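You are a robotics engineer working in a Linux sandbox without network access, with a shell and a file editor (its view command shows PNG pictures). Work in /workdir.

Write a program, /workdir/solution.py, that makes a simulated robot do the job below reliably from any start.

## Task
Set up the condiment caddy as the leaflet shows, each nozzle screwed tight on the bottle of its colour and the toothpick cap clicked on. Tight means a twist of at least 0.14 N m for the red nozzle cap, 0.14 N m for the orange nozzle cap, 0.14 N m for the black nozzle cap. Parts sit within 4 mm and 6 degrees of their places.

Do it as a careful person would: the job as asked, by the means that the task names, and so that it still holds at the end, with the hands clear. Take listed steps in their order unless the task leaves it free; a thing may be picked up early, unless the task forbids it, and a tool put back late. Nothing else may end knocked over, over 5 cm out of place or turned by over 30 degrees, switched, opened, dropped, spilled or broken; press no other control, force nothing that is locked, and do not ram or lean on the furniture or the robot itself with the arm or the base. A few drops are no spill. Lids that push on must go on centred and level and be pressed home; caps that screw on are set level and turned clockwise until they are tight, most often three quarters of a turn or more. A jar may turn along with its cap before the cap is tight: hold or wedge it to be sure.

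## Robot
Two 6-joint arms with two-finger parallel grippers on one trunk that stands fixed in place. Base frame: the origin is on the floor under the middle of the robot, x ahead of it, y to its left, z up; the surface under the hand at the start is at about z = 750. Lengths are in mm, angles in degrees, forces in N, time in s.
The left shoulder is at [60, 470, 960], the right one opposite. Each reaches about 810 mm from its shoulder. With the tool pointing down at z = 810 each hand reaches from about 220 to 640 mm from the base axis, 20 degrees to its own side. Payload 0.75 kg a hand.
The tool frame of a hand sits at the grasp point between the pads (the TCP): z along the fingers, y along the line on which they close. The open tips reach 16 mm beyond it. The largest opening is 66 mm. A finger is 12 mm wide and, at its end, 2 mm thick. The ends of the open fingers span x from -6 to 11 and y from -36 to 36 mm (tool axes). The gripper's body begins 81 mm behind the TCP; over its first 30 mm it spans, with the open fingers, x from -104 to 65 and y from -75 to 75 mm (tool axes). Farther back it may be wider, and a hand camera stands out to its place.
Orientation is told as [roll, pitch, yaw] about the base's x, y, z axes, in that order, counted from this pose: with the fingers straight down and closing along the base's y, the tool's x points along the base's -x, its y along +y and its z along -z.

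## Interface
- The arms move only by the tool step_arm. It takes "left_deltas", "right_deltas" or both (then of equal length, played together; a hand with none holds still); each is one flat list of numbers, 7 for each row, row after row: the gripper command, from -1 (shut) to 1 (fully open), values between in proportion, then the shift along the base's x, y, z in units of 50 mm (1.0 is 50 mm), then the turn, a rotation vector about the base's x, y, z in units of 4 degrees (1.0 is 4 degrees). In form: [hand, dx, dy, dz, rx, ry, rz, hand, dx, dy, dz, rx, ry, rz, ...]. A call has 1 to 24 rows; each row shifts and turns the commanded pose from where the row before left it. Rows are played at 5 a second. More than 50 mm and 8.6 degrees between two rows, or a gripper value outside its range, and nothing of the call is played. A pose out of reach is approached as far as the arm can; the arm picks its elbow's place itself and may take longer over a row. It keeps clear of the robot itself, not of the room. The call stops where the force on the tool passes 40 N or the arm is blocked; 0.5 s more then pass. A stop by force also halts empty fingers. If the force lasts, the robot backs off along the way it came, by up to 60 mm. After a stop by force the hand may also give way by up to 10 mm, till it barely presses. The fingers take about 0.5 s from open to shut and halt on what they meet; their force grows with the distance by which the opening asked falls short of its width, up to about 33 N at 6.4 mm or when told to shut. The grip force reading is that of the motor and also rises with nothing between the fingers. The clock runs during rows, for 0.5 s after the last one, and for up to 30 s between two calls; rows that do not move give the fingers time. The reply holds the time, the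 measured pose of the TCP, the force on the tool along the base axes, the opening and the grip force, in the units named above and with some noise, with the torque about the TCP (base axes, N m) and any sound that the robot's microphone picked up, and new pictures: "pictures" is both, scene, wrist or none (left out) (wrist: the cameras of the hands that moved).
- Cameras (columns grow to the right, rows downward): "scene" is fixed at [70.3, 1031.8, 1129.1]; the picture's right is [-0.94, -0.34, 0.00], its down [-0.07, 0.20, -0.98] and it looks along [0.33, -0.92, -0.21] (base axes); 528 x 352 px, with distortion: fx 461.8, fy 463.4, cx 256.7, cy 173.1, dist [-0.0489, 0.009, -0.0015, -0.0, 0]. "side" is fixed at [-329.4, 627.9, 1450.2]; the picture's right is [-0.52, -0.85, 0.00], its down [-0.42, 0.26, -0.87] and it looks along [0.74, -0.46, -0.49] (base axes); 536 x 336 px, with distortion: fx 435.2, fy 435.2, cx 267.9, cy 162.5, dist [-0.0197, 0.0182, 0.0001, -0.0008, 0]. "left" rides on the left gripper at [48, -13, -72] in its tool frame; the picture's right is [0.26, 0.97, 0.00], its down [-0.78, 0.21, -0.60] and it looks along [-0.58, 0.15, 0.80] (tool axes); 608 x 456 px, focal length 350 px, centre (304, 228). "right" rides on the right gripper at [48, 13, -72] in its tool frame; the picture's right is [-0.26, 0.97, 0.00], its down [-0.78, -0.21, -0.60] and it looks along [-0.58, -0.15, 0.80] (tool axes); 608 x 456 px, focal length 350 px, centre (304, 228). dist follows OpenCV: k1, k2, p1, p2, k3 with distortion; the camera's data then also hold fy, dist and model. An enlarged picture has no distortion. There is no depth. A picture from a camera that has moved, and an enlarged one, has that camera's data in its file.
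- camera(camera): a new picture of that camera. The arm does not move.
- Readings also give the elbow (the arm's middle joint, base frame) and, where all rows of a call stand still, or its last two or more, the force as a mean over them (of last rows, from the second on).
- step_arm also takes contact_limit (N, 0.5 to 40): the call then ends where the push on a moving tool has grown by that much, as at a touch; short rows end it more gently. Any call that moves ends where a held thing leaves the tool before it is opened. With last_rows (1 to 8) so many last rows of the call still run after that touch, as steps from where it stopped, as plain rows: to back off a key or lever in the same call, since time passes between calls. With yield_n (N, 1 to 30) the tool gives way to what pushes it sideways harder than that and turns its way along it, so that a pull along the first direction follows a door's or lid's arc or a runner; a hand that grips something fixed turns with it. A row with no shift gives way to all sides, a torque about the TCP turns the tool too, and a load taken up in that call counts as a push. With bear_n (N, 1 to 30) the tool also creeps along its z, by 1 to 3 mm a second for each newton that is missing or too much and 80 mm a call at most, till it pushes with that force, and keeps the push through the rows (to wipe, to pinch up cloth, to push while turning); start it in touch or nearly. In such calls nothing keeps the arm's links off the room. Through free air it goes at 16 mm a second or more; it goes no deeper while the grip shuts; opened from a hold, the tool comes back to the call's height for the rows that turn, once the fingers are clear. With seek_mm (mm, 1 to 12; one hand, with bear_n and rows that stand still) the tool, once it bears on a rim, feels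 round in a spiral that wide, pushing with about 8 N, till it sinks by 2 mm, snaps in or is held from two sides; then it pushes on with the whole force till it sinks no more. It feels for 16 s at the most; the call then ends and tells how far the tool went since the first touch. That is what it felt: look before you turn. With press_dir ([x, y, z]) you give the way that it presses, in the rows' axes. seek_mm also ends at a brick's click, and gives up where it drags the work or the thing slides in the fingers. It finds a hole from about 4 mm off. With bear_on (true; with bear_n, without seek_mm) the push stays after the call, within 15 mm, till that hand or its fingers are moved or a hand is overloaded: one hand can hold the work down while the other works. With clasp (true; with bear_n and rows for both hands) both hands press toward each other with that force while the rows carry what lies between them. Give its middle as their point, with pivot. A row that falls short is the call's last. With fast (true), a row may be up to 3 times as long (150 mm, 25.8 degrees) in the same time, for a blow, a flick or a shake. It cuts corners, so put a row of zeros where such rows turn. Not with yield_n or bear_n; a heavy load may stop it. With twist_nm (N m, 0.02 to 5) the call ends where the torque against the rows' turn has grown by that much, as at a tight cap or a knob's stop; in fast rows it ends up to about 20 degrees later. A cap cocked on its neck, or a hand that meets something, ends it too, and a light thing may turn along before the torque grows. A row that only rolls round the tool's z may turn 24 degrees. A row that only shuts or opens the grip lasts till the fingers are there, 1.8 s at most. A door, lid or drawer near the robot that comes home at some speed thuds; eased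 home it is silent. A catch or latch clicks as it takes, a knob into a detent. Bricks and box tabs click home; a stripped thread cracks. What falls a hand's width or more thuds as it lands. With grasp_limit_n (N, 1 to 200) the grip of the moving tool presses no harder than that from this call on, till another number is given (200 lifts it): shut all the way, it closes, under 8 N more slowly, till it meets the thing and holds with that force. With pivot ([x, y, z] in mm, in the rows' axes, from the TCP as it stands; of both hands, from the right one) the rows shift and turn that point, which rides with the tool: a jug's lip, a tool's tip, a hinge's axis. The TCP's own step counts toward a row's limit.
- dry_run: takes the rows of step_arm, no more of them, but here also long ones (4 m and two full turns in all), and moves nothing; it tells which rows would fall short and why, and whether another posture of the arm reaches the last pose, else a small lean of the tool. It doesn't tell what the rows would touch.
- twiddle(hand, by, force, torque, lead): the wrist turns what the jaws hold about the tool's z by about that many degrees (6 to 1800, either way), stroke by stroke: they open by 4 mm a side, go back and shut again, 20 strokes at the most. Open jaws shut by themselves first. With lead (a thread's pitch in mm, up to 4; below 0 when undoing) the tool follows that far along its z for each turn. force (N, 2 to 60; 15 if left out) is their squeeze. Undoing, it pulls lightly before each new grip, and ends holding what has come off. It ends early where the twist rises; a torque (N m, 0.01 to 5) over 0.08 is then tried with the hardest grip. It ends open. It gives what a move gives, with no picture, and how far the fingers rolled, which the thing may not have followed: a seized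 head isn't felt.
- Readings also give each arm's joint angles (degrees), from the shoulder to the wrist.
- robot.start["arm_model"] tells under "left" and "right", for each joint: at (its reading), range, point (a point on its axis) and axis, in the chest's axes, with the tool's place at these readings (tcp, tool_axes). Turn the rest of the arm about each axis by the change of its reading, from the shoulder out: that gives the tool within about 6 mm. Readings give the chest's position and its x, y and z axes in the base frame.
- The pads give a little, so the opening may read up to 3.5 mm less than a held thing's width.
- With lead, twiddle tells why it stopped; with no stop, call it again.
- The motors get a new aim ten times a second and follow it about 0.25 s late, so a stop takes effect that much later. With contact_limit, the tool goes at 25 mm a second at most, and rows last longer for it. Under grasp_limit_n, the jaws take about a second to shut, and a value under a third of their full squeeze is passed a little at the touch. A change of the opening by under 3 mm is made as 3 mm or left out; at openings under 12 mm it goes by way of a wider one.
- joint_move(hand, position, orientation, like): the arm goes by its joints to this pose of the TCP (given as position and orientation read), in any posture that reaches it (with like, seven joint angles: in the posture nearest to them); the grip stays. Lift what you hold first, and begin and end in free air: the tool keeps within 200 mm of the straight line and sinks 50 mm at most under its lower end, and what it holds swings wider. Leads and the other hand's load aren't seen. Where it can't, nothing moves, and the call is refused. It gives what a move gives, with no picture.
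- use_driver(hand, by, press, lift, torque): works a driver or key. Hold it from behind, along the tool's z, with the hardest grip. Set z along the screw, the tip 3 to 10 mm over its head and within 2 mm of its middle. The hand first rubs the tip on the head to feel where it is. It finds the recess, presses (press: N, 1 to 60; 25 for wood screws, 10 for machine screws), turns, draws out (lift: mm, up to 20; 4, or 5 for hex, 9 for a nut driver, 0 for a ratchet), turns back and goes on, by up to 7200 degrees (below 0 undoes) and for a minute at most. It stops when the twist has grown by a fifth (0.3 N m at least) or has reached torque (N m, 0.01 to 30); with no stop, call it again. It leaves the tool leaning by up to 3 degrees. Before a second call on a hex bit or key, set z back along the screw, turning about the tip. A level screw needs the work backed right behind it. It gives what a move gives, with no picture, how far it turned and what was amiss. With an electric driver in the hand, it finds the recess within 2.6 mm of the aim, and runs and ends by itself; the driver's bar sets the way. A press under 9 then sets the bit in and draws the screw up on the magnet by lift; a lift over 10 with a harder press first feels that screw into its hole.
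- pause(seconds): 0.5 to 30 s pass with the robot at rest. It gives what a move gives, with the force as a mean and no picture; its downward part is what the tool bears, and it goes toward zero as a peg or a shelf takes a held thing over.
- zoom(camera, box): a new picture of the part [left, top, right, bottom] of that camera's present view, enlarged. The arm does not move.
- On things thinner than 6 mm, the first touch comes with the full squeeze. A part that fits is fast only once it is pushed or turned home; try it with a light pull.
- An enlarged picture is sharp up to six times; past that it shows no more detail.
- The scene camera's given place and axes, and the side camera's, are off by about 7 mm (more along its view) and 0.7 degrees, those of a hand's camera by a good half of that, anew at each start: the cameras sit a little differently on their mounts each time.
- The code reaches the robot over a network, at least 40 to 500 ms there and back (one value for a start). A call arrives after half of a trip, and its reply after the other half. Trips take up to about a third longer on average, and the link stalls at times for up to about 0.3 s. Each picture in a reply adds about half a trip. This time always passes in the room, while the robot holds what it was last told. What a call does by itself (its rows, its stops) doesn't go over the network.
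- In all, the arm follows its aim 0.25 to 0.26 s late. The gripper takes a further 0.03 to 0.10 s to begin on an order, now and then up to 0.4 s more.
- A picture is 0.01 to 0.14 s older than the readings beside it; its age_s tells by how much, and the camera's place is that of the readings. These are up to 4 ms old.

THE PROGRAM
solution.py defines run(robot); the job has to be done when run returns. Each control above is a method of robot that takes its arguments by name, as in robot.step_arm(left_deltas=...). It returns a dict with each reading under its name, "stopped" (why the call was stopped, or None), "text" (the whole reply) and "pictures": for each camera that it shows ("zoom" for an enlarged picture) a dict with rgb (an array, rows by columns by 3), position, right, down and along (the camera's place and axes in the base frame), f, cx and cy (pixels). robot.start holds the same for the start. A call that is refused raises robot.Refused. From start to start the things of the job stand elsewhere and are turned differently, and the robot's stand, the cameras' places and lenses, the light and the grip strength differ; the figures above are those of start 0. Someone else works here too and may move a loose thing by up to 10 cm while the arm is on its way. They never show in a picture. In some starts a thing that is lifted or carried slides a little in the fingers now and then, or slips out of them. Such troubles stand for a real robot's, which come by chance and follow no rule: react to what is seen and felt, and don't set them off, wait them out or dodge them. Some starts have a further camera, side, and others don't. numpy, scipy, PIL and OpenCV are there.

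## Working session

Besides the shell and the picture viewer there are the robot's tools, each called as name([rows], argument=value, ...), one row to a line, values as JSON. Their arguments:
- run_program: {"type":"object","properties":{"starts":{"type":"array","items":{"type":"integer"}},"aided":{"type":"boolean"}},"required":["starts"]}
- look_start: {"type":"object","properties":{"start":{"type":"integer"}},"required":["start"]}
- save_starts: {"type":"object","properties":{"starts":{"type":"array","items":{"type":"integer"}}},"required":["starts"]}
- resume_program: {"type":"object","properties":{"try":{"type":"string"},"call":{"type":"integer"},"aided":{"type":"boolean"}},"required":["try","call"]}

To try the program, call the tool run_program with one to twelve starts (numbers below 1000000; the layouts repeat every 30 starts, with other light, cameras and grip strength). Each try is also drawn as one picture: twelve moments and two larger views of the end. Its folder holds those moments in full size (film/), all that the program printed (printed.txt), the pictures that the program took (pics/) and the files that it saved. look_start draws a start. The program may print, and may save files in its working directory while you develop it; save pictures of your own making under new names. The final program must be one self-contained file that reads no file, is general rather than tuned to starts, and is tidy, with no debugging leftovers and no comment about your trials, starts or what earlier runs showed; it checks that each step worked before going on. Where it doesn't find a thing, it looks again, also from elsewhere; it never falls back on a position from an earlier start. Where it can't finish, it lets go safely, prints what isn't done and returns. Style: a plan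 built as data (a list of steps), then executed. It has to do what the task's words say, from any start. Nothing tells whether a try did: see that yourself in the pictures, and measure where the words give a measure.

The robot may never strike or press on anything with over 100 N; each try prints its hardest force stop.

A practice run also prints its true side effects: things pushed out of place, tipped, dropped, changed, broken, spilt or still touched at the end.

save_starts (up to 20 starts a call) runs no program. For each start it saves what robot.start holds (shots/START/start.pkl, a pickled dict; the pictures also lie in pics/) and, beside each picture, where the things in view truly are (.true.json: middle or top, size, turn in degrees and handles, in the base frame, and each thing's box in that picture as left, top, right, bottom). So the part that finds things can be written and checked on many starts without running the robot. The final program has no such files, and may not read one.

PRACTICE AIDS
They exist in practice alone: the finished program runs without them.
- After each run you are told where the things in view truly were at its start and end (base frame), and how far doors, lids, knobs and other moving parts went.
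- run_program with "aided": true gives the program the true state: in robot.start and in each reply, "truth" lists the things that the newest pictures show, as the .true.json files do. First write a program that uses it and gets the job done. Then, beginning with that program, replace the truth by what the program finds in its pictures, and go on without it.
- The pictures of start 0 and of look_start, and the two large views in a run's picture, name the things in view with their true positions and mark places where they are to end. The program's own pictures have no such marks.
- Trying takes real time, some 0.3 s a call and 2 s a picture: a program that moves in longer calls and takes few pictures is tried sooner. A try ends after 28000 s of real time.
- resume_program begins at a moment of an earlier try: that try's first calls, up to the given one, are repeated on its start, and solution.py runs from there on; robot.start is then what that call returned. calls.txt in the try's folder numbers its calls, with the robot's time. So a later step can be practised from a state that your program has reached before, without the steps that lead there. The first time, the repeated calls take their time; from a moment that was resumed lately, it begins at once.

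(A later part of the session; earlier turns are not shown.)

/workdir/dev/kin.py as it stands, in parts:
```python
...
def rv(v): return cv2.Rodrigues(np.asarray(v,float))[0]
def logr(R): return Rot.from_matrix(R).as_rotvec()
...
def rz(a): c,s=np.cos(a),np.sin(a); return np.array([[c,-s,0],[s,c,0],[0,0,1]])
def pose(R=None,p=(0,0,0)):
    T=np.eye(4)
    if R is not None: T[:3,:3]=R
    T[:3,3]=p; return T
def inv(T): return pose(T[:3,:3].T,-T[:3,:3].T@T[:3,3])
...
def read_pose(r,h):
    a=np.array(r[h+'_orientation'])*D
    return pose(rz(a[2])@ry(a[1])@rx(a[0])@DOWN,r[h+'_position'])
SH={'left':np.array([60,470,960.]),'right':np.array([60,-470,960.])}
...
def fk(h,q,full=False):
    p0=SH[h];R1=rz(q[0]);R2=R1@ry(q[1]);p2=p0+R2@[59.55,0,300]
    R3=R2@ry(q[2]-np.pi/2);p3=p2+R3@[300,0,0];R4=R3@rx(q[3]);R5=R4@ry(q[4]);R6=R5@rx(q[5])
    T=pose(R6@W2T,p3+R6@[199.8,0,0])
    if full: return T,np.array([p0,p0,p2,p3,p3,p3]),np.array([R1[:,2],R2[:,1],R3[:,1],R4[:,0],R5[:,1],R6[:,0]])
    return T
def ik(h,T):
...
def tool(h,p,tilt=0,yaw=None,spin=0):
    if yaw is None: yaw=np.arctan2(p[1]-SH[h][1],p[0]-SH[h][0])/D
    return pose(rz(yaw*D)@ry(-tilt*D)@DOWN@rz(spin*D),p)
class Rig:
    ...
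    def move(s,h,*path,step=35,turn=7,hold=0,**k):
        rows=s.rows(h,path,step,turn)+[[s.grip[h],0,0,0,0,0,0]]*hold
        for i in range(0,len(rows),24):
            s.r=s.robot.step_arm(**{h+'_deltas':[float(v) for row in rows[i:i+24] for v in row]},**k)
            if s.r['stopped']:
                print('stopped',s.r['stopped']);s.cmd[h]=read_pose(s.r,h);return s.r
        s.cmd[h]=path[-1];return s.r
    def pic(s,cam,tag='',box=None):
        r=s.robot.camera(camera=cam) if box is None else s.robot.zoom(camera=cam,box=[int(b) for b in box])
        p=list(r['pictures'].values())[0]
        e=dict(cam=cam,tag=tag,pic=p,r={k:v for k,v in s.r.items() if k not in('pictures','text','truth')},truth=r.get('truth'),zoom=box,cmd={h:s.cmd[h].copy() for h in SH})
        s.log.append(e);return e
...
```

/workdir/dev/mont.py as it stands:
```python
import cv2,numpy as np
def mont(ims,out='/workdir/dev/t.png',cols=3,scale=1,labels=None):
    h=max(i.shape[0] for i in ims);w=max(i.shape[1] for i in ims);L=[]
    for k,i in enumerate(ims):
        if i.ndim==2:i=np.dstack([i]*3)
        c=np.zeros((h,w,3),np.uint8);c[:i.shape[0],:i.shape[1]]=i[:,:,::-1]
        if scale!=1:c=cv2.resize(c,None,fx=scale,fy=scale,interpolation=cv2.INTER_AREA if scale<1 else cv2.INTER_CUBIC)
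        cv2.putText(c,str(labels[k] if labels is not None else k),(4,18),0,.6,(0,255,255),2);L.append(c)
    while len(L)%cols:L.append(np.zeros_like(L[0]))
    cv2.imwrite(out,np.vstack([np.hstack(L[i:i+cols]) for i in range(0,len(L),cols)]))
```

View /workdir/dev/t.png

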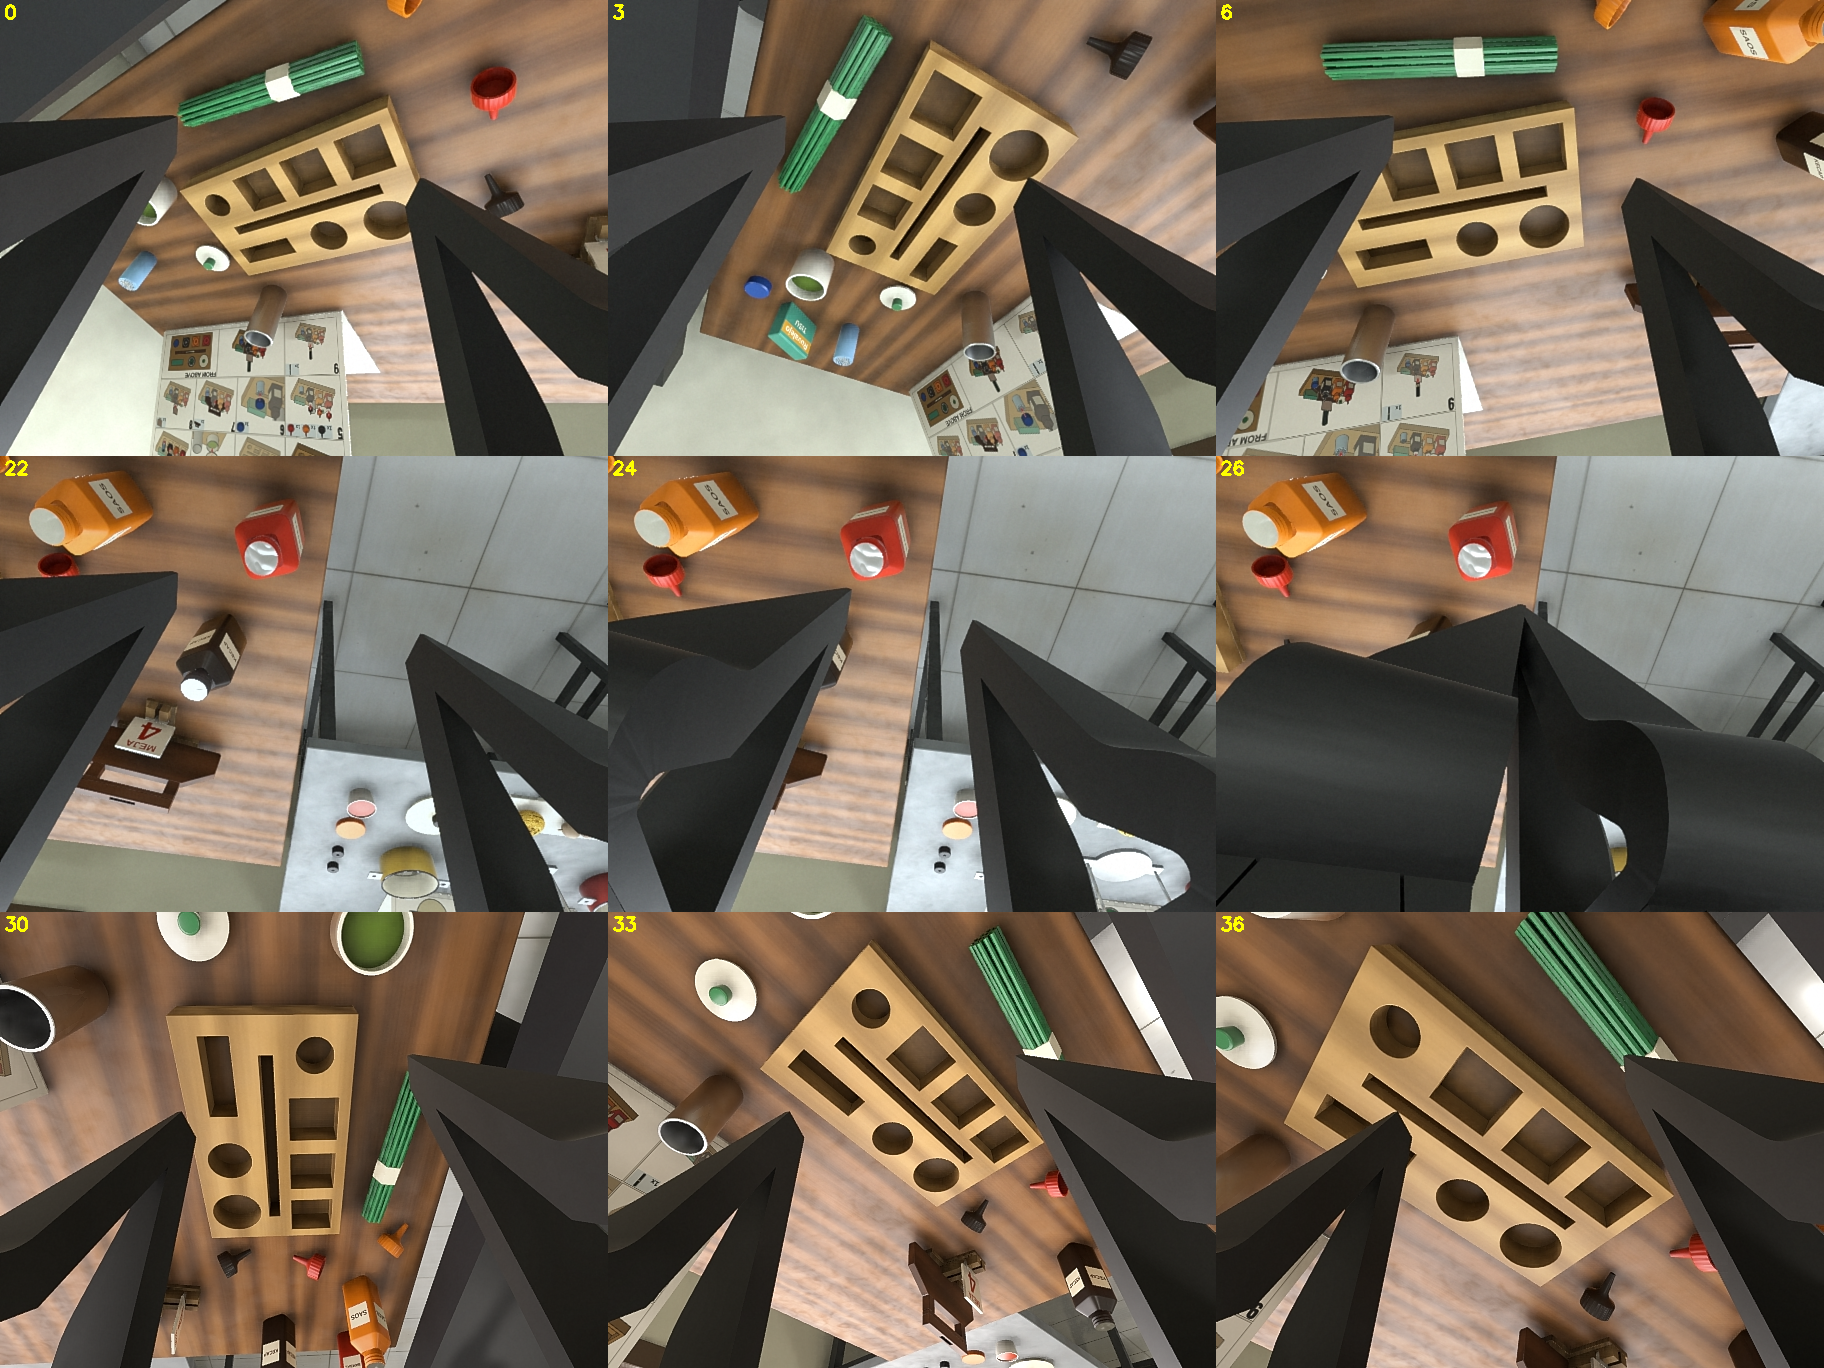

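```bash
cd /workdir/dev; cat > t2.py <<'E'
import pickle;from mont import *;from kin import *
from scipy.ndimage import map_coordinates
L=pickle.load(open('../runs/006_start5/log.pkl','rb'))
ims=[]
def refine(im,pts):
    g=im.astype(float);lines=[]
    for i in range(4):
        a,b=pts[i],pts[(i+1)%4];d=(b-a)/np.linalg.norm(b-a);n=np.array([-d[1],d[0]])
        P=a+np.linspace(.05,.95,60)[:,None]*(b-a);s=np.arange(-3,3.01,.1)
        Q=P[:,None]+s[None,:,None]*n
        v=np.stack([map_coordinates(g[...,c],[Q[...,1],Q[...,0]],order=3) for c in range(3)],-1)
        gr=np.abs(np.gradient(v,axis=1)).sum(-1);E=P+s[gr.argmax(1)][:,None]*n
        l=cv2.fitLine(E.astype(np.float32),cv2.DIST_HUBER,0.3,.01,.01).ravel()
        lines.append(np.cross([l[2],l[3],1],[l[2]+l[0],l[3]+l[1],1]))
    c=np.array([np.cross(lines[i-1],lines[i]) for i in range(4)]);return c[:,:2]/c[:,2:]
for i,pts in [(30,[(167,104),(358,102),(339,322),(213,326)]),(3,[(324,51),(470,134),(322,294),(219,253)])]:
    p=L[i]['pic'];im=p['rgb'];pts=refine(im,np.array(pts,float));print(pts.round(1).tolist())
    obj=np.array([(135,80),(135,-80),(-135,-80),(-135,80)] if i==30 else [(-135,-80),(-135,80),(135,80),(135,-80)],float)
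    K=np.array([[p['f'],0,p['cx']-.5],[0,p['f'],p['cy']-.5],[0,0,1]])
    ok,r,t,e=cv2.solvePnPGeneric(np.c_[obj,np.zeros(4)],pts,K,None,flags=cv2.SOLVEPNP_IPPE);print(e.ravel())
    H=cv2.getPerspectiveTransform(((obj*[1,-1]+[145,90])*5).astype(np.float32),pts.astype(np.float32))
    o=cv2.warpPerspective(im,H,(1450,900),flags=cv2.INTER_CUBIC|cv2.WARP_INVERSE_MAP)
    for x in range(-140,141,10): cv2.line(o,((x+145)*5,0),((x+145)*5,15 if x%50 else 30),(0,0,255),1)
    ims.append(o)
mont(ims,cols=1)
E
python3 t2.py
```

```text
[[165.1, 103.3], [358.2, 101.6], [339.0, 321.6], [211.6, 325.7]]
[ 0.05191896 28.74884157]
[[321.4, 48.8], [470.6, 137.7], [325.6, 294.6], [217.2, 251.8]]
[ 0.16557852 21.75991194]
```

View /workdir/dev/t.png

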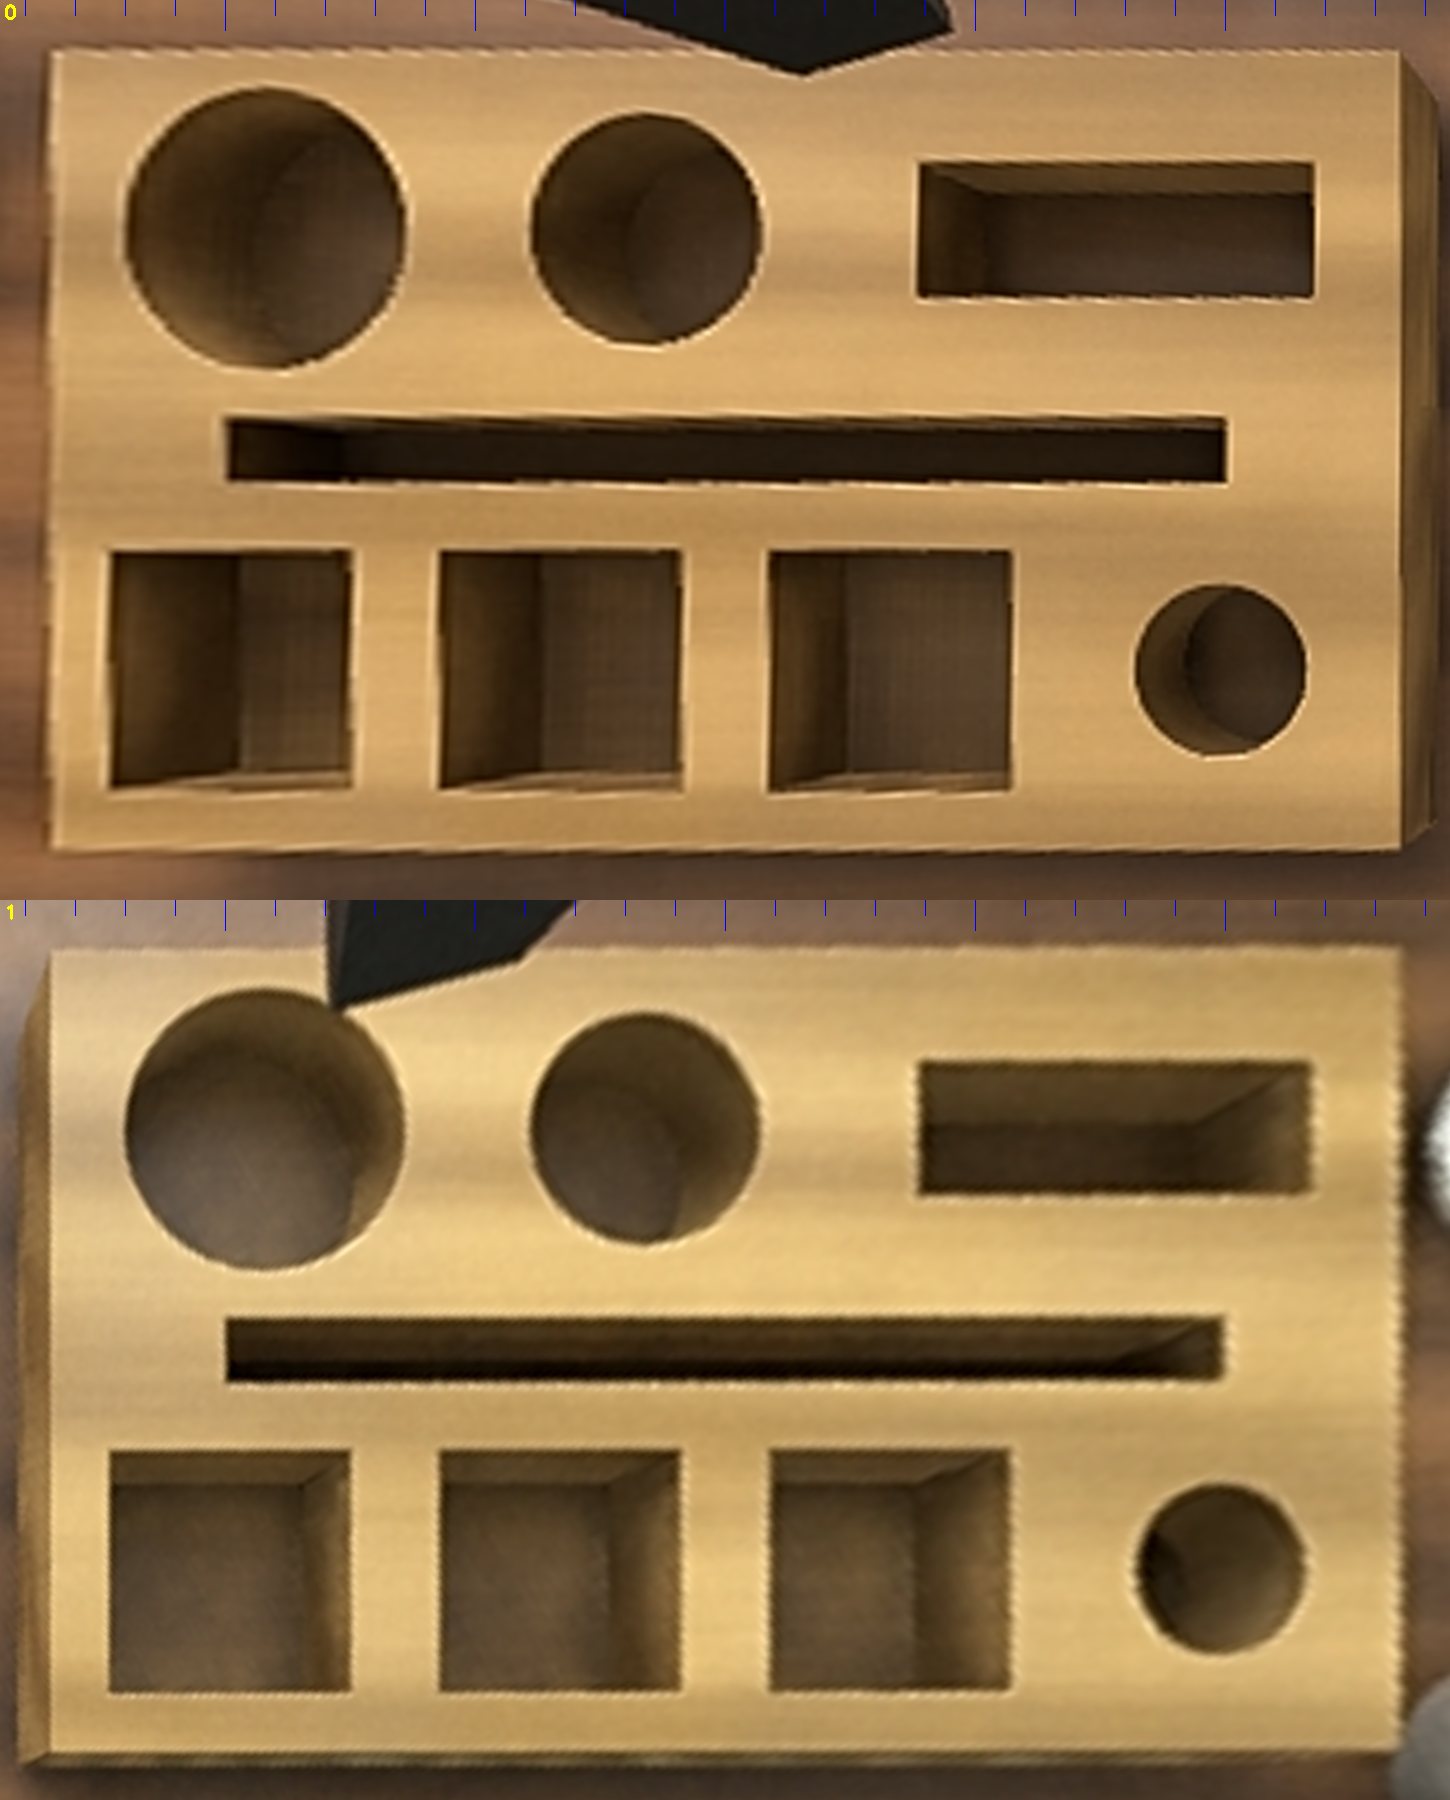

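```bash
cd /workdir/dev
cat > cadfit.py <<'E'
import pickle;from mont import *;from kin import *
POCK=[(-92,44,56.3),(-16,44,46.4),(78,44,78.8,26.8),(0,0,200,13.3),(-99,-44,48.4,48.4),(-33,-44,48.4,48.4),(33,-44,48.4,48.4),(99,-44,34.4)]
def outline(k,step=3):
    if len(k)==3:
        a=np.arange(0,2*np.pi,step/(k[2]/2));n=np.c_[np.cos(a),np.sin(a)];return n*k[2]/2+k[:2],n
    P=[];N=[]
    for ax in(0,1):
        for s in(1,-1):
            l=k[3-ax]/2-1.5;t=np.linspace(-l,l,max(2,int(2*l/step)));p=np.zeros((len(t),2));p[:,ax]=s*k[2+ax]/2;p[:,1-ax]=t
            n=np.zeros_like(p);n[:,ax]=s;P.append(p+k[:2]);N.append(n)
    return np.vstack(P),np.vstack(N)
_o=[outline(k) for k in POCK];_b=outline((0,0,270,160))
CP=np.vstack([o[0] for o in _o]+[_b[0]]);CN=np.vstack([o[1] for o in _o]+[-_b[1]]);CI=np.concatenate([np.full(len(o[0]),i) for i,o in enumerate(_o+[_b])])
CP=np.c_[CP,np.full(len(CP),34.)];CN=np.c_[CN,np.zeros(len(CN))]
def campose(p): return pose(np.array([p['right'],p['down'],p['along']]).T,p['position'])
def proj(p,Tco,P):
    X=P@Tco[:3,:3].T+Tco[:3,3];return X[:,:2]/X[:,2:]*p['f']+[p['cx']-.5,p['cy']-.5]
def samp(im,Q): return cv2.remap(im,Q[...,0].astype(np.float32),Q[...,1].astype(np.float32),cv2.INTER_LINEAR,borderMode=cv2.BORDER_CONSTANT,borderValue=(np.nan,)*3)
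def fmask(e):
    m=np.zeros((456,608),np.uint8)
    for P in([(-40,120),(190,100),(190,170),(20,470),(-40,470)],[(415,160),(650,280),(650,470),(425,470),(388,205)]):
        P=np.array(P)
        if e['cam']=='right':P=P*[-1,1]+[608,0]
        cv2.fillPoly(m,[P],1)
    return cv2.dilate(m,np.ones((21,21)))>0
def fit(e,To,T0=None,mask=True):
    p=e['pic'];rgb=p['rgb'].astype(np.float32);g=np.log(rgb[...,0]+rgb[...,1]+20)
    if mask: g[fmask(e)]=np.nan
    Tco=inv(campose(p))@To if T0 is None else T0
    if T0 is None:
        gb=np.nan_to_num(g,nan=0);best=-1
        gb=cv2.GaussianBlur(g,(0,0),1.5)
        for dz in(-20,0,20):
          for a in(-6,-3,0,3,6):
            T=Tco@pose(rz(a*D),[0,0,dz]);A=proj(p,T,CP[::3]+CN[::3]*4);B=proj(p,T,CP[::3]-CN[::3]*4)
            S=np.stack(np.meshgrid(np.arange(-60,61,2),np.arange(-60,61,2)),-1).reshape(-1,1,2)
            sc=np.nansum(np.clip(samp(gb,A+S)-samp(gb,B+S),-.5,.5),1);k=sc.argmax()
            if sc[k]>best:best=sc[k];Tb=pose(rv([-S[k,0,1]/p['f'],S[k,0,0]/p['f'],0]))@T
        Tco=Tb
    lin=(rgb[...,0]+rgb[...,1])/2
    if mask: lin[fmask(e)]=np.nan
    gs=cv2.GaussianBlur(lin,(0,0),.7)
    for R,sig in[(10,4),(8,3),(6,2),(5,1.5),(4,1),(3,.6),(2,.4),(2,.3)]:
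        U=proj(p,Tco,CP);t=proj(p,Tco,CP+np.cross(CN,[0,0,1])*.1)-U;n=np.c_[-t[:,1],t[:,0]];n/=np.linalg.norm(n,axis=1)[:,None]
        n*=np.sign(((proj(p,Tco,CP+CN*.1)-U)*n).sum(1))[:,None]
        s=np.arange(-R-1,R+1.01,.5);v=samp(gs,U[:,None]+s[None,:,None]*n[:,None]);gr=v[:,2:]-v[:,:-2];s=s[1:-1]
        ok=np.isfinite(gr).all(1);gr=np.nan_to_num(gr);k=gr[:,1:-1].argmax(1)+1;i=np.arange(len(k))
        a,b,c=gr[i,k-1],gr[i,k],gr[i,k+1];d=s[k]+.25*(a-c)/np.minimum(a-2*b+c,-1e-6);ok&=(b>5)&(b>=a)&(b>=c)
        tgt=(U*n).sum(1)+d
        for it in range(4):
            r=tgt-(proj(p,Tco,CP)*n).sum(1)
            J=np.stack([((proj(p,Tco@pose(rv(x[3:]/100),x[:3]),CP)-proj(p,Tco,CP))*n).sum(1)/.01 for x in np.eye(6)*.01],1)
            w=ok/(1+(r/sig)**2)**2;H=J.T@(J*w[:,None]);x=np.linalg.solve(H+np.eye(6)*1e-3,J.T@(w*r));Tco=Tco@pose(rv(x[3:]/100),x[:3])
    return Tco,ok,r,H
def truepose(o):
    return pose(rz(o['yaw']*D),[*o['centre'][:2],750])
if __name__=='__main__':
  import sys
  for run in sys.argv[1:]:
    L=pickle.load(open(f'../runs/{run}/log.pkl','rb'));out=[];ims=[];res=[]
    for e in L:
        if e['tag']!='caddy':continue
        To=truepose([o for o in e['truth'] if 'caddy' in o['name']][0])
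        Tco,ok,r,H=fit(e,To);good=ok&(abs(r)<1)
        Tc=To@inv(Tco);E=inv(campose(e['pic']))@Tc
        print(e['cam'][0],ok.sum(),good.sum(),'%.2f'%r[good].std(),np.round(Tc[:3,3]-e['pic']['position'],1),np.round(logr(Tc[:3,:3]@campose(e['pic'])[:3,:3].T)/D,2))
        if good.sum()>.8*ok.sum():
            out.append(dict(cam=e['cam'],r=e['r'],cmd=e['cmd'],Tread=campose(e['pic']),Tco=Tco,H=H,To=To));res.append(np.where(good,r*Tco[2,3]/350,np.nan))
    pickle.dump(out,open(f'cal_{run}.pkl','wb'))
    m=np.nanmean(res,0)
    for i in range(9):
        k=(CI==i)&np.isfinite(m);A=np.c_[CN[k,:2],CN[k,:2]**2];print(i,np.round(np.linalg.lstsq(A,m[k],rcond=None)[0]*[1,1,2,2],2))
E
python3 cadfit.py 006_start5 2>&1 | tail -54;  python3 cadfit.py 006_start27 2>&1 | tail -9
```

```text
l 665 665 0.16 [7.7 4.8 3.3] [-0.65  2.44 -1.94]
l 452 452 0.15 [7.9 2.8 2.2] [-0.71  2.89 -2.3 ]
l 667 667 0.16 [7.3 3.1 2.7] [-0.37  1.82 -1.32]
l 720 720 0.15 [7.7 2.3 2.5] [-0.79  2.74 -1.99]
l 737 734 0.20 [8.7 3.6 1. ] [-1.05  2.96 -2.6 ]
l 558 558 0.16 [8.2 2.8 2.6] [-0.25  2.7  -1.73]
l 584 584 0.16 [8.2 8.8 4.6] [-0.36  3.3  -2.6 ]
l 582 582 0.16 [ 3.5 -0.  -0.4] [-1.64  1.98 -2.76]
l 648 648 0.17 [8.  5.8 4.7] [ 0.27  3.17 -1.23]
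l 701 701 0.13 [8.4 5.5 3.5] [-0.34  2.87 -2.09]
l 561 561 0.17 [8.4 4.2 2.9] [-0.39  2.21 -1.17]
l 622 622 0.20 [8.6 3.2 2.4] [-0.37  1.57 -0.94]
l 671 671 0.14 [8.9 6.6 3.9] [-0.09  3.04 -2.16]
l 604 604 0.17 [8.2 6.6 3.8] [-0.22  2.77 -1.95]
l 680 678 0.17 [7.9 3.2 1.8] [-1.    2.91 -2.28]
l 655 655 0.15 [8.2 3.4 2.3] [-0.74  2.87 -1.81]
l 589 589 0.16 [ 6.8 10.7  1.3] [ 1.41  2.93 -1.33]
l 736 736 0.17 [7.8 2.6 2.5] [ 0.7   2.15 -0.54]
l 568 568 0.19 [8.3 6.7 4.1] [-0.41  2.73 -2.15]
l 748 748 0.14 [8.3 4.3 3. ] [-0.71  2.61 -2.33]
l 620 620 0.18 [8.1 9.9 4.2] [-0.22  2.92 -2.69]
l 570 570 0.17 [8.4 4.3 3.1] [-0.43  2.15 -1.19]
r 693 693 0.13 [-1.9 -2.8  0.3] [-0.73 -0.29  4.33]
r 625 625 0.15 [-2.7 -2.1  0.3] [-0.48 -0.13  4.38]
r 653 650 0.21 [ 3.  -3.3  1.4] [-1.35 -0.3   4.74]
r 529 529 0.17 [-4.8  0.7 -1.4] [-1.   -1.07  4.8 ]
r 557 557 0.17 [-3.3 -2.6 -0.5] [-0.89 -0.87  4.82]
r 723 723 0.12 [-0.6 -3.8 -0.1] [-1.05 -0.61  4.69]
r 543 543 0.17 [-3.6 -1.1 -0.4] [-0.64 -0.24  4.43]
r 623 623 0.16 [-1.9 -3.4 -0.4] [-0.91 -0.77  4.85]
r 612 612 0.14 [-1.3 -3.6  0.6] [-0.69 -0.05  4.8 ]
r 672 672 0.19 [ 4.2 -3.5  0.6] [-2.55 -1.46  4.86]
r 578 578 0.17 [-4.1 -0.6 -1. ] [-0.38 -0.84  4.56]
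r 659 659 0.11 [-1.  -3.2 -0.2] [-0.46 -0.45  4.39]
r 714 714 0.19 [ 2.7 -3.7 -0. ] [-1.98 -1.32  4.7 ]
r 719 716 0.20 [ 1.9 -3.7  1.1] [-1.29 -0.5   4.92]
r 537 522 0.21 [-4.4 -1.  -0.4] [ 0.21 -0.71  4.33]
r 613 613 0.18 [ 4.1 -1.7  1.6] [-1.56 -0.6   4.72]
r 727 727 0.14 [ 0.  -3.6  0.5] [-0.98 -0.44  4.62]
r 683 683 0.19 [ 0.6 -3.5  0.7] [-1.2 -0.6  4.8]
r 514 505 0.22 [ 4.1 -2.9  0.4] [-1.6  -1.09  4.97]
r 649 641 0.20 [ 1.8 -2.4  2.3] [-0.94  0.46  4.14]
r 722 716 0.24 [ 2.7 -3.5 -1.4] [-1.73 -1.67  4.87]
r 675 675 0.14 [-1.9 -3.5 -1.3] [-1.06 -1.32  4.77]
0 [-0.06  0.06 -0.04  0.05]
1 [-0.01  0.05 -0.21 -0.07]
2 [0.04 0.02 0.11 0.21]
3 [-0.03  0.03 -0.08 -0.23]
4 [-0.04 -0.04  0.03 -0.01]
5 [-0.   -0.02  0.07  0.05]
6 [-0.   -0.04  0.05  0.07]
7 [ 0.05 -0.03 -0.13 -0.09]
8 [ 0.01 -0.02  0.05  0.04]
0 [-0.02  0.07 -0.19 -0.16]
1 [ 0.02  0.05 -0.34 -0.24]
2 [ 0.03  0.   -0.02  0.07]
3 [ 0.01 -0.03 -0.28 -0.38]
4 [-0.01 -0.02 -0.22 -0.04]
5 [ 0.03  0.01 -0.22 -0.03]
6 [ 0.07 -0.01 -0.18 -0.02]
7 [ 0.1  -0.07 -0.35 -0.28]
8 [ 0.01 -0.01  0.01 -0.01]
```

```bash
cd /workdir/dev; cat > errm.py <<'E'
import pickle,sys;from kin import *
from scipy.optimize import least_squares
np.set_printoptions(suppress=True,linewidth=200)
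def grav(h,q):
    T,P,A=fk(h,q,True)
    ms=[(0.8,(P[1]+P[2])/2,1),(0.35,P[2]+(P[3]-P[2])*.35,2),(0.4,P[2]+(P[3]-P[2])*.8,3),(0.95,P[3]+T[:3,2]*85-T[:3,0]*8,5)]
    return np.array([sum(np.cross(c-P[j],[0,0,-9.81*m/1000])@A[j] for m,c,k in ms if k>=j) for j in range(6)])
def cam0(h):
    s=1 if h=='right' else -1
    a=np.array([-.5765,-.1527*s,.8027]);r=np.array([-.2563*s,.9666,0]);r-=a*(a@r)/(a@a);a/=np.linalg.norm(a);r/=np.linalg.norm(r)
    return pose(np.array([r,np.cross(a,r),a]).T,[48.5,12.7*s,-72.2])
if __name__=='__main__':
 for run in sys.argv[1:]:
  L=pickle.load(open(f'cal_{run}.pkl','rb'))
  for e in L:
    h=e['cam'];e['T']=read_pose(e['r'],h);e['q']=ik(h,e['T']);e['g']=grav(h,e['q']);e['dq']=ik(h,e['cmd'][h])-e['q']
  for name,use in[('off',''),('off+grav','g'),('+play','gp'),('+play+cmd','gpc'),('+play+base','gpb')]:
   for src in('pic','read'):
    def model(e,x):
        h=e['cam'];k=x[3:39] if h=='left' else x[39:]
        dq=k[:6]*D
        if 'g' in use:dq=dq+k[12:18]*D*e['g']
        if 'p' in use:dq=dq+k[18:24]*D*np.tanh(e['g']/.05)
        if 'c' in use:dq=dq+k[24:30]*e['dq']
        T=fk(h,e['q']+dq)
        if 'b' in use:T=pose(None,SH[h])@pose(rv(k[33:36]*D),k[30:33])@pose(None,-SH[h])@T
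        C=inv(e['T'])@e['Tread'] if src=='pic' else cam0(h)
        return T@C@pose(rv(k[9:12]*D),k[6:9])
    def res(x,raw=False):
        o=[]
        for e in L:
            To=e['To']@pose(rz(x[2]*D),[x[0],x[1],0]);E=inv(e['Tco'])@inv(model(e,x))@To
            v=np.r_[E[:3,3],logr(E[:3,:3])*100]
            if raw:
                Tt=To@inv(e['Tco'])@inv(cam0(e['cam']));Tm=model(e,x)@inv(cam0(e['cam']))
                o.append(np.r_[Tt[:3,3]-Tm[:3,3],logr(Tt[:3,:3]@Tm[:3,:3].T)/D])
            else:o.append(v/[.4,.4,.4,.2,.2,.2])
        if raw:return np.array(o)
        pr=np.r_[[3]*6,[3]*3,[.4]*3,[1]*6,[.5]*6,[1]*6,[3]*3,[1]*3]
        return np.r_[np.ravel(o),x[:3]/[.3,.3,.3],x[3:39]/pr,x[39:]/pr]
    x=least_squares(res,np.zeros(75)).x;r=res(x,True)
    print(run,name,src,np.round(r.std(0),2),np.round(x[:3],2))
    if name in('+play','+play+cmd') and src=='pic':
        for k in(x[3:39],x[39:]):print('    off',k[:6].round(2),'mount',k[6:12].round(2),'\n    comp',k[12:18].round(2),'play',k[18:24].round(2),'cmd',k[24:30].round(2))
E
python3 errm.py 006_start5 006_start27
```

```text
006_start5 off pic [0.36 0.37 0.4  0.07 0.07 0.03] [ 0.22 -0.86  0.28]
006_start5 off read [0.41 0.37 0.39 0.08 0.08 0.05] [ 0.22 -0.57  0.3 ]
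006_start5 off+grav pic [0.36 0.37 0.38 0.07 0.06 0.03] [ 0.06 -0.43  0.32]
006_start5 off+grav read [0.4  0.38 0.38 0.08 0.07 0.05] [ 0.01 -0.37  0.33]
006_start5 +play pic [0.35 0.37 0.38 0.07 0.06 0.03] [ 0.06 -0.42  0.31]
    off [ 1.07 -0.03 -0.44 -2.68  1.66  2.69] mount [ 2.56  1.82  4.06  0.16 -0.09 -0.04] 
    comp [-0.   -0.   -0.06  0.09  0.18  0.01] play [ 0.   -0.   -0.01 -0.03  0.02  0.06] cmd [-0. -0. -0.  0.  0.  0.]
    off [ 0.49  0.49 -0.18 -1.47  0.05 -4.35] mount [ 1.15 -2.57 -3.67  0.35  0.32  0.12] 
    comp [-0.   -0.03 -0.   -0.33 -0.13 -0.01] play [ 0.    0.01 -0.   -0.01  0.   -0.04] cmd [0. 0. 0. 0. 0. 0.]
006_start5 +play read [0.39 0.38 0.39 0.08 0.07 0.04] [-0.01 -0.35  0.33]
006_start5 +play+cmd pic [0.34 0.35 0.32 0.07 0.06 0.03] [ 0.09 -0.4   0.32]
    off [ 1.08 -0.01 -0.53 -2.69  1.7   2.68] mount [ 2.4   1.77  4.13  0.16 -0.09 -0.03] 
    comp [-0.   -0.01 -0.04  0.11  0.23  0.01] play [ 0.   -0.   -0.01 -0.03  0.02  0.09] cmd [-0.04  0.02  0.03 -0.01  0.03 -0.04]
    off [ 0.49  0.45 -0.11 -1.48  0.05 -4.37] mount [ 1.13 -2.71 -3.51  0.37  0.3   0.1 ] 
    comp [-0.   -0.03 -0.02 -0.4  -0.06  0.  ] play [-0.    0.01 -0.   -0.01  0.    0.03] cmd [-0.04 -0.02 -0.02 -0.05 -0.03  0.01]
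006_start5 +play+cmd read [0.38 0.35 0.34 0.07 0.07 0.04] [ 0.02 -0.32  0.32]
006_start5 +play+base pic [0.18 0.22 0.15 0.04 0.03 0.02] [ 0.01 -0.04  0.15]
006_start5 +play+base read [0.18 0.2  0.17 0.04 0.04 0.03] [ 0.01 -0.04  0.15]
006_start27 off pic [0.51 0.55 0.64 0.08 0.11 0.04] [-1.16 -2.05 -0.12]
006_start27 off read [0.47 0.47 0.62 0.08 0.11 0.05] [-1.13 -1.78 -0.11]
006_start27 off+grav pic [0.39 0.6  0.61 0.1  0.09 0.03] [-0.69 -1.05 -0.14]
006_start27 off+grav read [0.37 0.53 0.58 0.1  0.09 0.05] [-0.65 -0.98 -0.11]
006_start27 +play pic [0.39 0.58 0.6  0.1  0.09 0.04] [-0.63 -1.   -0.15]
    off [ 0.58 -1.05  0.1  -2.61 -0.37 -2.63] mount [-0.68 -4.37 -3.49  0.13 -0.28 -0.24] 
    comp [-0.    0.04  0.05  0.56 -0.01  0.05] play [-0.   -0.03  0.    0.01 -0.11  0.28] cmd [-0.  0. -0. -0.  0. -0.]
    off [ 0.63 -0.32  0.01 -1.24 -0.31  0.09] mount [-1.84 -0.27 -3.84 -0.37  0.02  0.06] 
    comp [ 0.    0.03 -0.01  0.27  0.08 -0.01] play [-0.   -0.01  0.    0.   -0.01 -0.04] cmd [0. 0. 0. 0. 0. 0.]
006_start27 +play read [0.37 0.52 0.58 0.1  0.09 0.06] [-0.58 -0.95 -0.11]
006_start27 +play+cmd pic [0.38 0.58 0.57 0.1  0.08 0.04] [-0.59 -0.95 -0.14]
    off [ 0.59 -1.   -0.1  -2.64 -0.26 -2.64] mount [-0.68 -4.46 -3.62  0.12 -0.28 -0.24] 
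    comp [0.   0.04 0.09 0.54 0.1  0.04] play [ 0.   -0.03 -0.    0.02 -0.21  0.22] cmd [ 0.05  0.05  0.04  0.01  0.04 -0.02]
    off [ 0.64 -0.33 -0.16 -1.24 -0.33  0.09] mount [-1.96 -0.29 -3.89 -0.36 -0.01  0.04] 
    comp [-0.    0.03  0.04  0.27  0.02 -0.01] play [ 0.   -0.01 -0.   -0.   -0.01 -0.04] cmd [ 0.01  0.    0.01 -0.02 -0.02  0.02]
006_start27 +play+cmd read [0.35 0.52 0.53 0.1  0.08 0.06] [-0.53 -0.9  -0.11]
006_start27 +play+base pic [0.26 0.22 0.26 0.04 0.06 0.03] [-0.02 -0.08 -0.17]
006_start27 +play+base read [0.27 0.2  0.25 0.06 0.06 0.04] [-0.02 -0.08 -0.15]
```

```bash
cd /workdir
cat > solution.py <<'E'
import sys,pickle;sys.path.insert(0,'/workdir/dev')
from kin import *
from errm import cam0
def run(robot):
    g=Rig(robot);rng=np.random.default_rng(1)
    tr={o['name']:o for o in robot.start['truth']}
    park={'left':tool('left',[250,450,1050]),'right':tool('right',[250,-450,1050])}
    def go(h,T):
        q=ik(h,T);q0=ik(h,g.cmd[h]);g.move(h,*[fk(h,q0+(q-q0)*t) for t in np.linspace(0,1,6)[1:]],hold=3)
    def shoot(h,c,size,tag):
        p=g.log[-1]['pic'] if False else None
        C=read_pose(g.r,h)@off[h]@cam0(h);X=inv(C)@np.r_[c,1];u=X[:2]/X[2]*350+[304,228];s=max(size*350/X[2]*.75,38)
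        if not(20<u[0]<590 and 20<u[1]<440):return
        g.pic(h,tag,np.clip([u[0]-s*4/3,u[1]-s,u[0]+s*4/3,u[1]+s],0,[608,456,608,456]))
    offq={'left':np.array([1.07,-.03,-.44,-2.68,1.66,2.69])*D,'right':np.array([.49,.49,-.18,-1.47,.05,-4.35])*D}
    off={}
    def setoff(h):
        q=ik(h,read_pose(g.r,h));off[h]=inv(fk(h,q))@fk(h,q+offq[h])
    for h in SH: go(h,park[h])
    jobs={'left':['chilli sauce bottle','tomato sauce bottle','red nozzle cap','orange nozzle cap','black nozzle cap','handle board','table number','chopstick bundle'],
          'right':['relish pot','pot lid','chopstick cup','toothpick jar','tissue box','toothpick jar cap','chopstick bundle','red nozzle cap','handle board','tomato sauce bottle']}
    for h in SH:
      for n in jobs[h]:
        c=np.array(tr[n]['centre']);size=max(tr[n]['size'])*1.15
        cands=[]
        for k in range(3000):
            tilt=rng.uniform(-40,65);yaw=rng.uniform(-180,180);R=tool(h,c,tilt,yaw,0)[:3,:3]
            C=pose(R)@cam0(h);d=C[:3,:3]@[0,-.2,1];d/=np.linalg.norm(d)
            dist=rng.uniform(180,450)
            p=c-d*dist-C[:3,3];T=pose(R,p);q=ik(h,T)
            if q is None or p[2]<915 or p[0]>600 or p[0]<200 or q[1]>65*D or q[1]<-50*D or q[4]<20*D or q[4]>120*D or abs(q[3])>100*D or abs(q[5])>160*D or q[2]<20*D or q[2]>150*D: continue
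            if (T@[65,0,-81,1])[2]<905 or (T@[-104,0,-81,1])[2]<905 or (T@[-104,0,-81,1])[0]>660: continue
            q0=ik(h,g.cmd[h]);
            if min(fk(h,q0+(q-q0)*t)[2,3] for t in np.linspace(0,1,6))<905:continue
            cands.append((d,dist,T))
        if not cands: continue
        ds=np.array([x[0] for x in cands]);picks=[np.argmax(ds[:,2]),np.argmin(ds[:,2]+np.array([x[1] for x in cands])/2000)]
        picks.append(np.argmax(np.minimum(np.linalg.norm(ds-ds[picks[0]],axis=1),np.linalg.norm(ds-ds[picks[1]],axis=1))))
        for k in picks:
            T=cands[k][2];q=ik(h,T);q0=ik(h,g.cmd[h])
            if min(fk(h,q0+(q-q0)*t)[2,3] for t in np.linspace(0,1,6))<905: go(h,park[h])
            go(h,T);setoff(h);shoot(h,c,size,n)
      go(h,park[h])
    # the right gripper seen by the left camera
    go('left',tool('left',[330,170,1010],54,-90));setoff('left')
    for tilt,yaw in[(0,0),(0,90),(0,135),(0,-45),(85,45)]:
        go('right',tool('right',[350,-150,990],tilt,yaw));g.pic('left','grip');shoot('left',np.array([350,-150,1025]),120,'gripz')
    go('right',tool('right',[350,-150,990],0,0))
    pickle.dump(g.log,open('log.pkl','wb'))
E
```

```text
(no output)
```

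run_program(starts=[5], aided=true)

```text
start 5: the program crashed; ended at 334 s after 132 calls; force stops 0; side effects: none; picture: runs/007_start5/film.png
truly, at the start (base frame, mm): condiment caddy middle [409.0, -42.0, 767.0], turned -90.0 degrees; handle board middle [606.0, 247.0, 813.0], turned -101.0 degrees; table number middle [557.0, 256.0, 793.0], turned -101.0 degrees; chilli sauce bottle middle [284.0, 409.0, 810.0], turned -161.0 degrees; tomato sauce bottle middle [282.0, 253.0, 810.0], turned -144.0 degrees; soy sauce bottle middle [414.0, 351.0, 810.0], turned -151.0 degrees; relish pot middle [326.0, -236.0, 776.0], turned -75.0 degrees; pot lid middle [461.0, -241.0, 763.0], turned 25.0 degrees; chopstick cup middle [566.0, -188.0, 795.0], turned -22.0 degrees; chopstick bundle middle [271.0, -16.0, 763.0], turned 172.0 degrees; toothpick jar middle [430.0, -370.0, 781.0], turned 12.0 degrees; tissue box middle [341.0, -383.0, 781.0], turned -40.0 degrees; red nozzle cap middle [367.0, 176.0, 762.0], turned -5.0 degrees; orange nozzle cap middle [244.0, 127.0, 762.0], turned -136.0 degrees; black nozzle cap middle [467.0, 162.0, 762.0], turned -167.0 degrees; toothpick jar cap middle [263.0, -336.0, 757.0], turned 98.0 degrees
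truly, at the end (base frame, mm): condiment caddy middle [409.0, -42.0, 767.0], turned -90.0 degrees; handle board middle [606.0, 247.0, 813.0], turned -101.0 degrees; table number middle [557.0, 256.0, 793.0], turned -101.0 degrees; chilli sauce bottle middle [284.0, 409.0, 810.0], turned -161.0 degrees; tomato sauce bottle middle [282.0, 253.0, 810.0], turned -144.0 degrees; soy sauce bottle middle [414.0, 351.0, 810.0], turned -151.0 degrees; relish pot middle [326.0, -236.0, 776.0], turned -75.0 degrees; pot lid middle [461.0, -241.0, 763.0], turned 25.0 degrees; chopstick cup middle [566.0, -188.0, 795.0], turned -22.0 degrees; chopstick bundle middle [271.0, -16.0, 763.0], turned 172.0 degrees; toothpick jar middle [430.0, -370.0, 781.0], turned 12.0 degrees; tissue box middle [341.0, -383.0, 781.0], turned -40.0 degrees; red nozzle cap middle [367.0, 176.0, 762.0], turned -5.0 degrees; orange nozzle cap middle [244.0, 127.0, 762.0], turned -136.0 degrees; black nozzle cap middle [467.0, 162.0, 762.0], turned -167.0 degrees; toothpick jar cap middle [263.0, -336.0, 757.0], turned 98.0 degrees
/workdir/dev/kin.py:33: RuntimeWarning: invalid value encountered in arccos
  up=el+np.arccos((a*a+d*d-b*b)/(2*a*d));fo=el-np.arccos((b*b+d*d-a*a)/(2*b*d))
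stopped stopped in row 3 (right hand): the arm was blocked; the commanded pose is now the measured one
stopped stopped in row 14 (right hand): the arm was blocked (hand on something outside); the commanded pose is now the measured one
stopped stopped in row 3 (right hand): the arm was blocked; the commanded pose is now the measured one
Traceback (most recent call last):
  File "solution.py", line 42, in run
    go(h,T);setoff(h);shoot(h,c,size,n)
            ~~~~~~^^^
  File "solution.py", line 18, in setoff
    q=ik(h,read_pose(g.r,h));off[h]=inv(fk(h,q))@fk(h,q+offq[h])
                                        ~~^^^^^
  File "/workdir/dev/kin.py", line 24, in fk
    p0=SH[h];R1=rz(q[0]);R2=R1@ry(q[1]);p2=p0+R2@[59.55,0,300]
                   ~^^^
TypeError: 'NoneType' object is not subscriptable
```

```bash
cd /workdir/dev; cat ../runs/007_start5/printed.txt|head; python3 -c "
import pickle;from mont import *;from kin import *
L=pickle.load(open('../runs/007_start5/log.pkl','rb'));print(len(L))
mont([e['pic']['rgb'] for e in L[:24]],cols=4,scale=.75)
mont([e['pic']['rgb'] for e in L[24:48]],out='t2.png',cols=4,scale=.75,labels=range(24,48))
mont([e['pic']['rgb'] for e in L[48:]],out='t3.png',cols=4,scale=.75,labels=range(48,99))
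"
```

```text
/workdir/dev/kin.py:33: RuntimeWarning: invalid value encountered in arccos
  up=el+np.arccos((a*a+d*d-b*b)/(2*a*d));fo=el-np.arccos((b*b+d*d-a*a)/(2*b*d))
stopped stopped in row 3 (right hand): the arm was blocked; the commanded pose is now the measured one
stopped stopped in row 14 (right hand): the arm was blocked (hand on something outside); the commanded pose is now the measured one
stopped stopped in row 3 (right hand): the arm was blocked; the commanded pose is now the measured one
Traceback (most recent call last):
  File "<string>", line 3, in <module>
    L=pickle.load(open('../runs/007_start5/log.pkl','rb'));print(len(L))
                  ~~~~^^^^^^^^^^^^^^^^^^^^^^^^^^^^^^^^^^^
FileNotFoundError: [Errno 2] No such file or directory: '../runs/007_start5/log.pkl'
```

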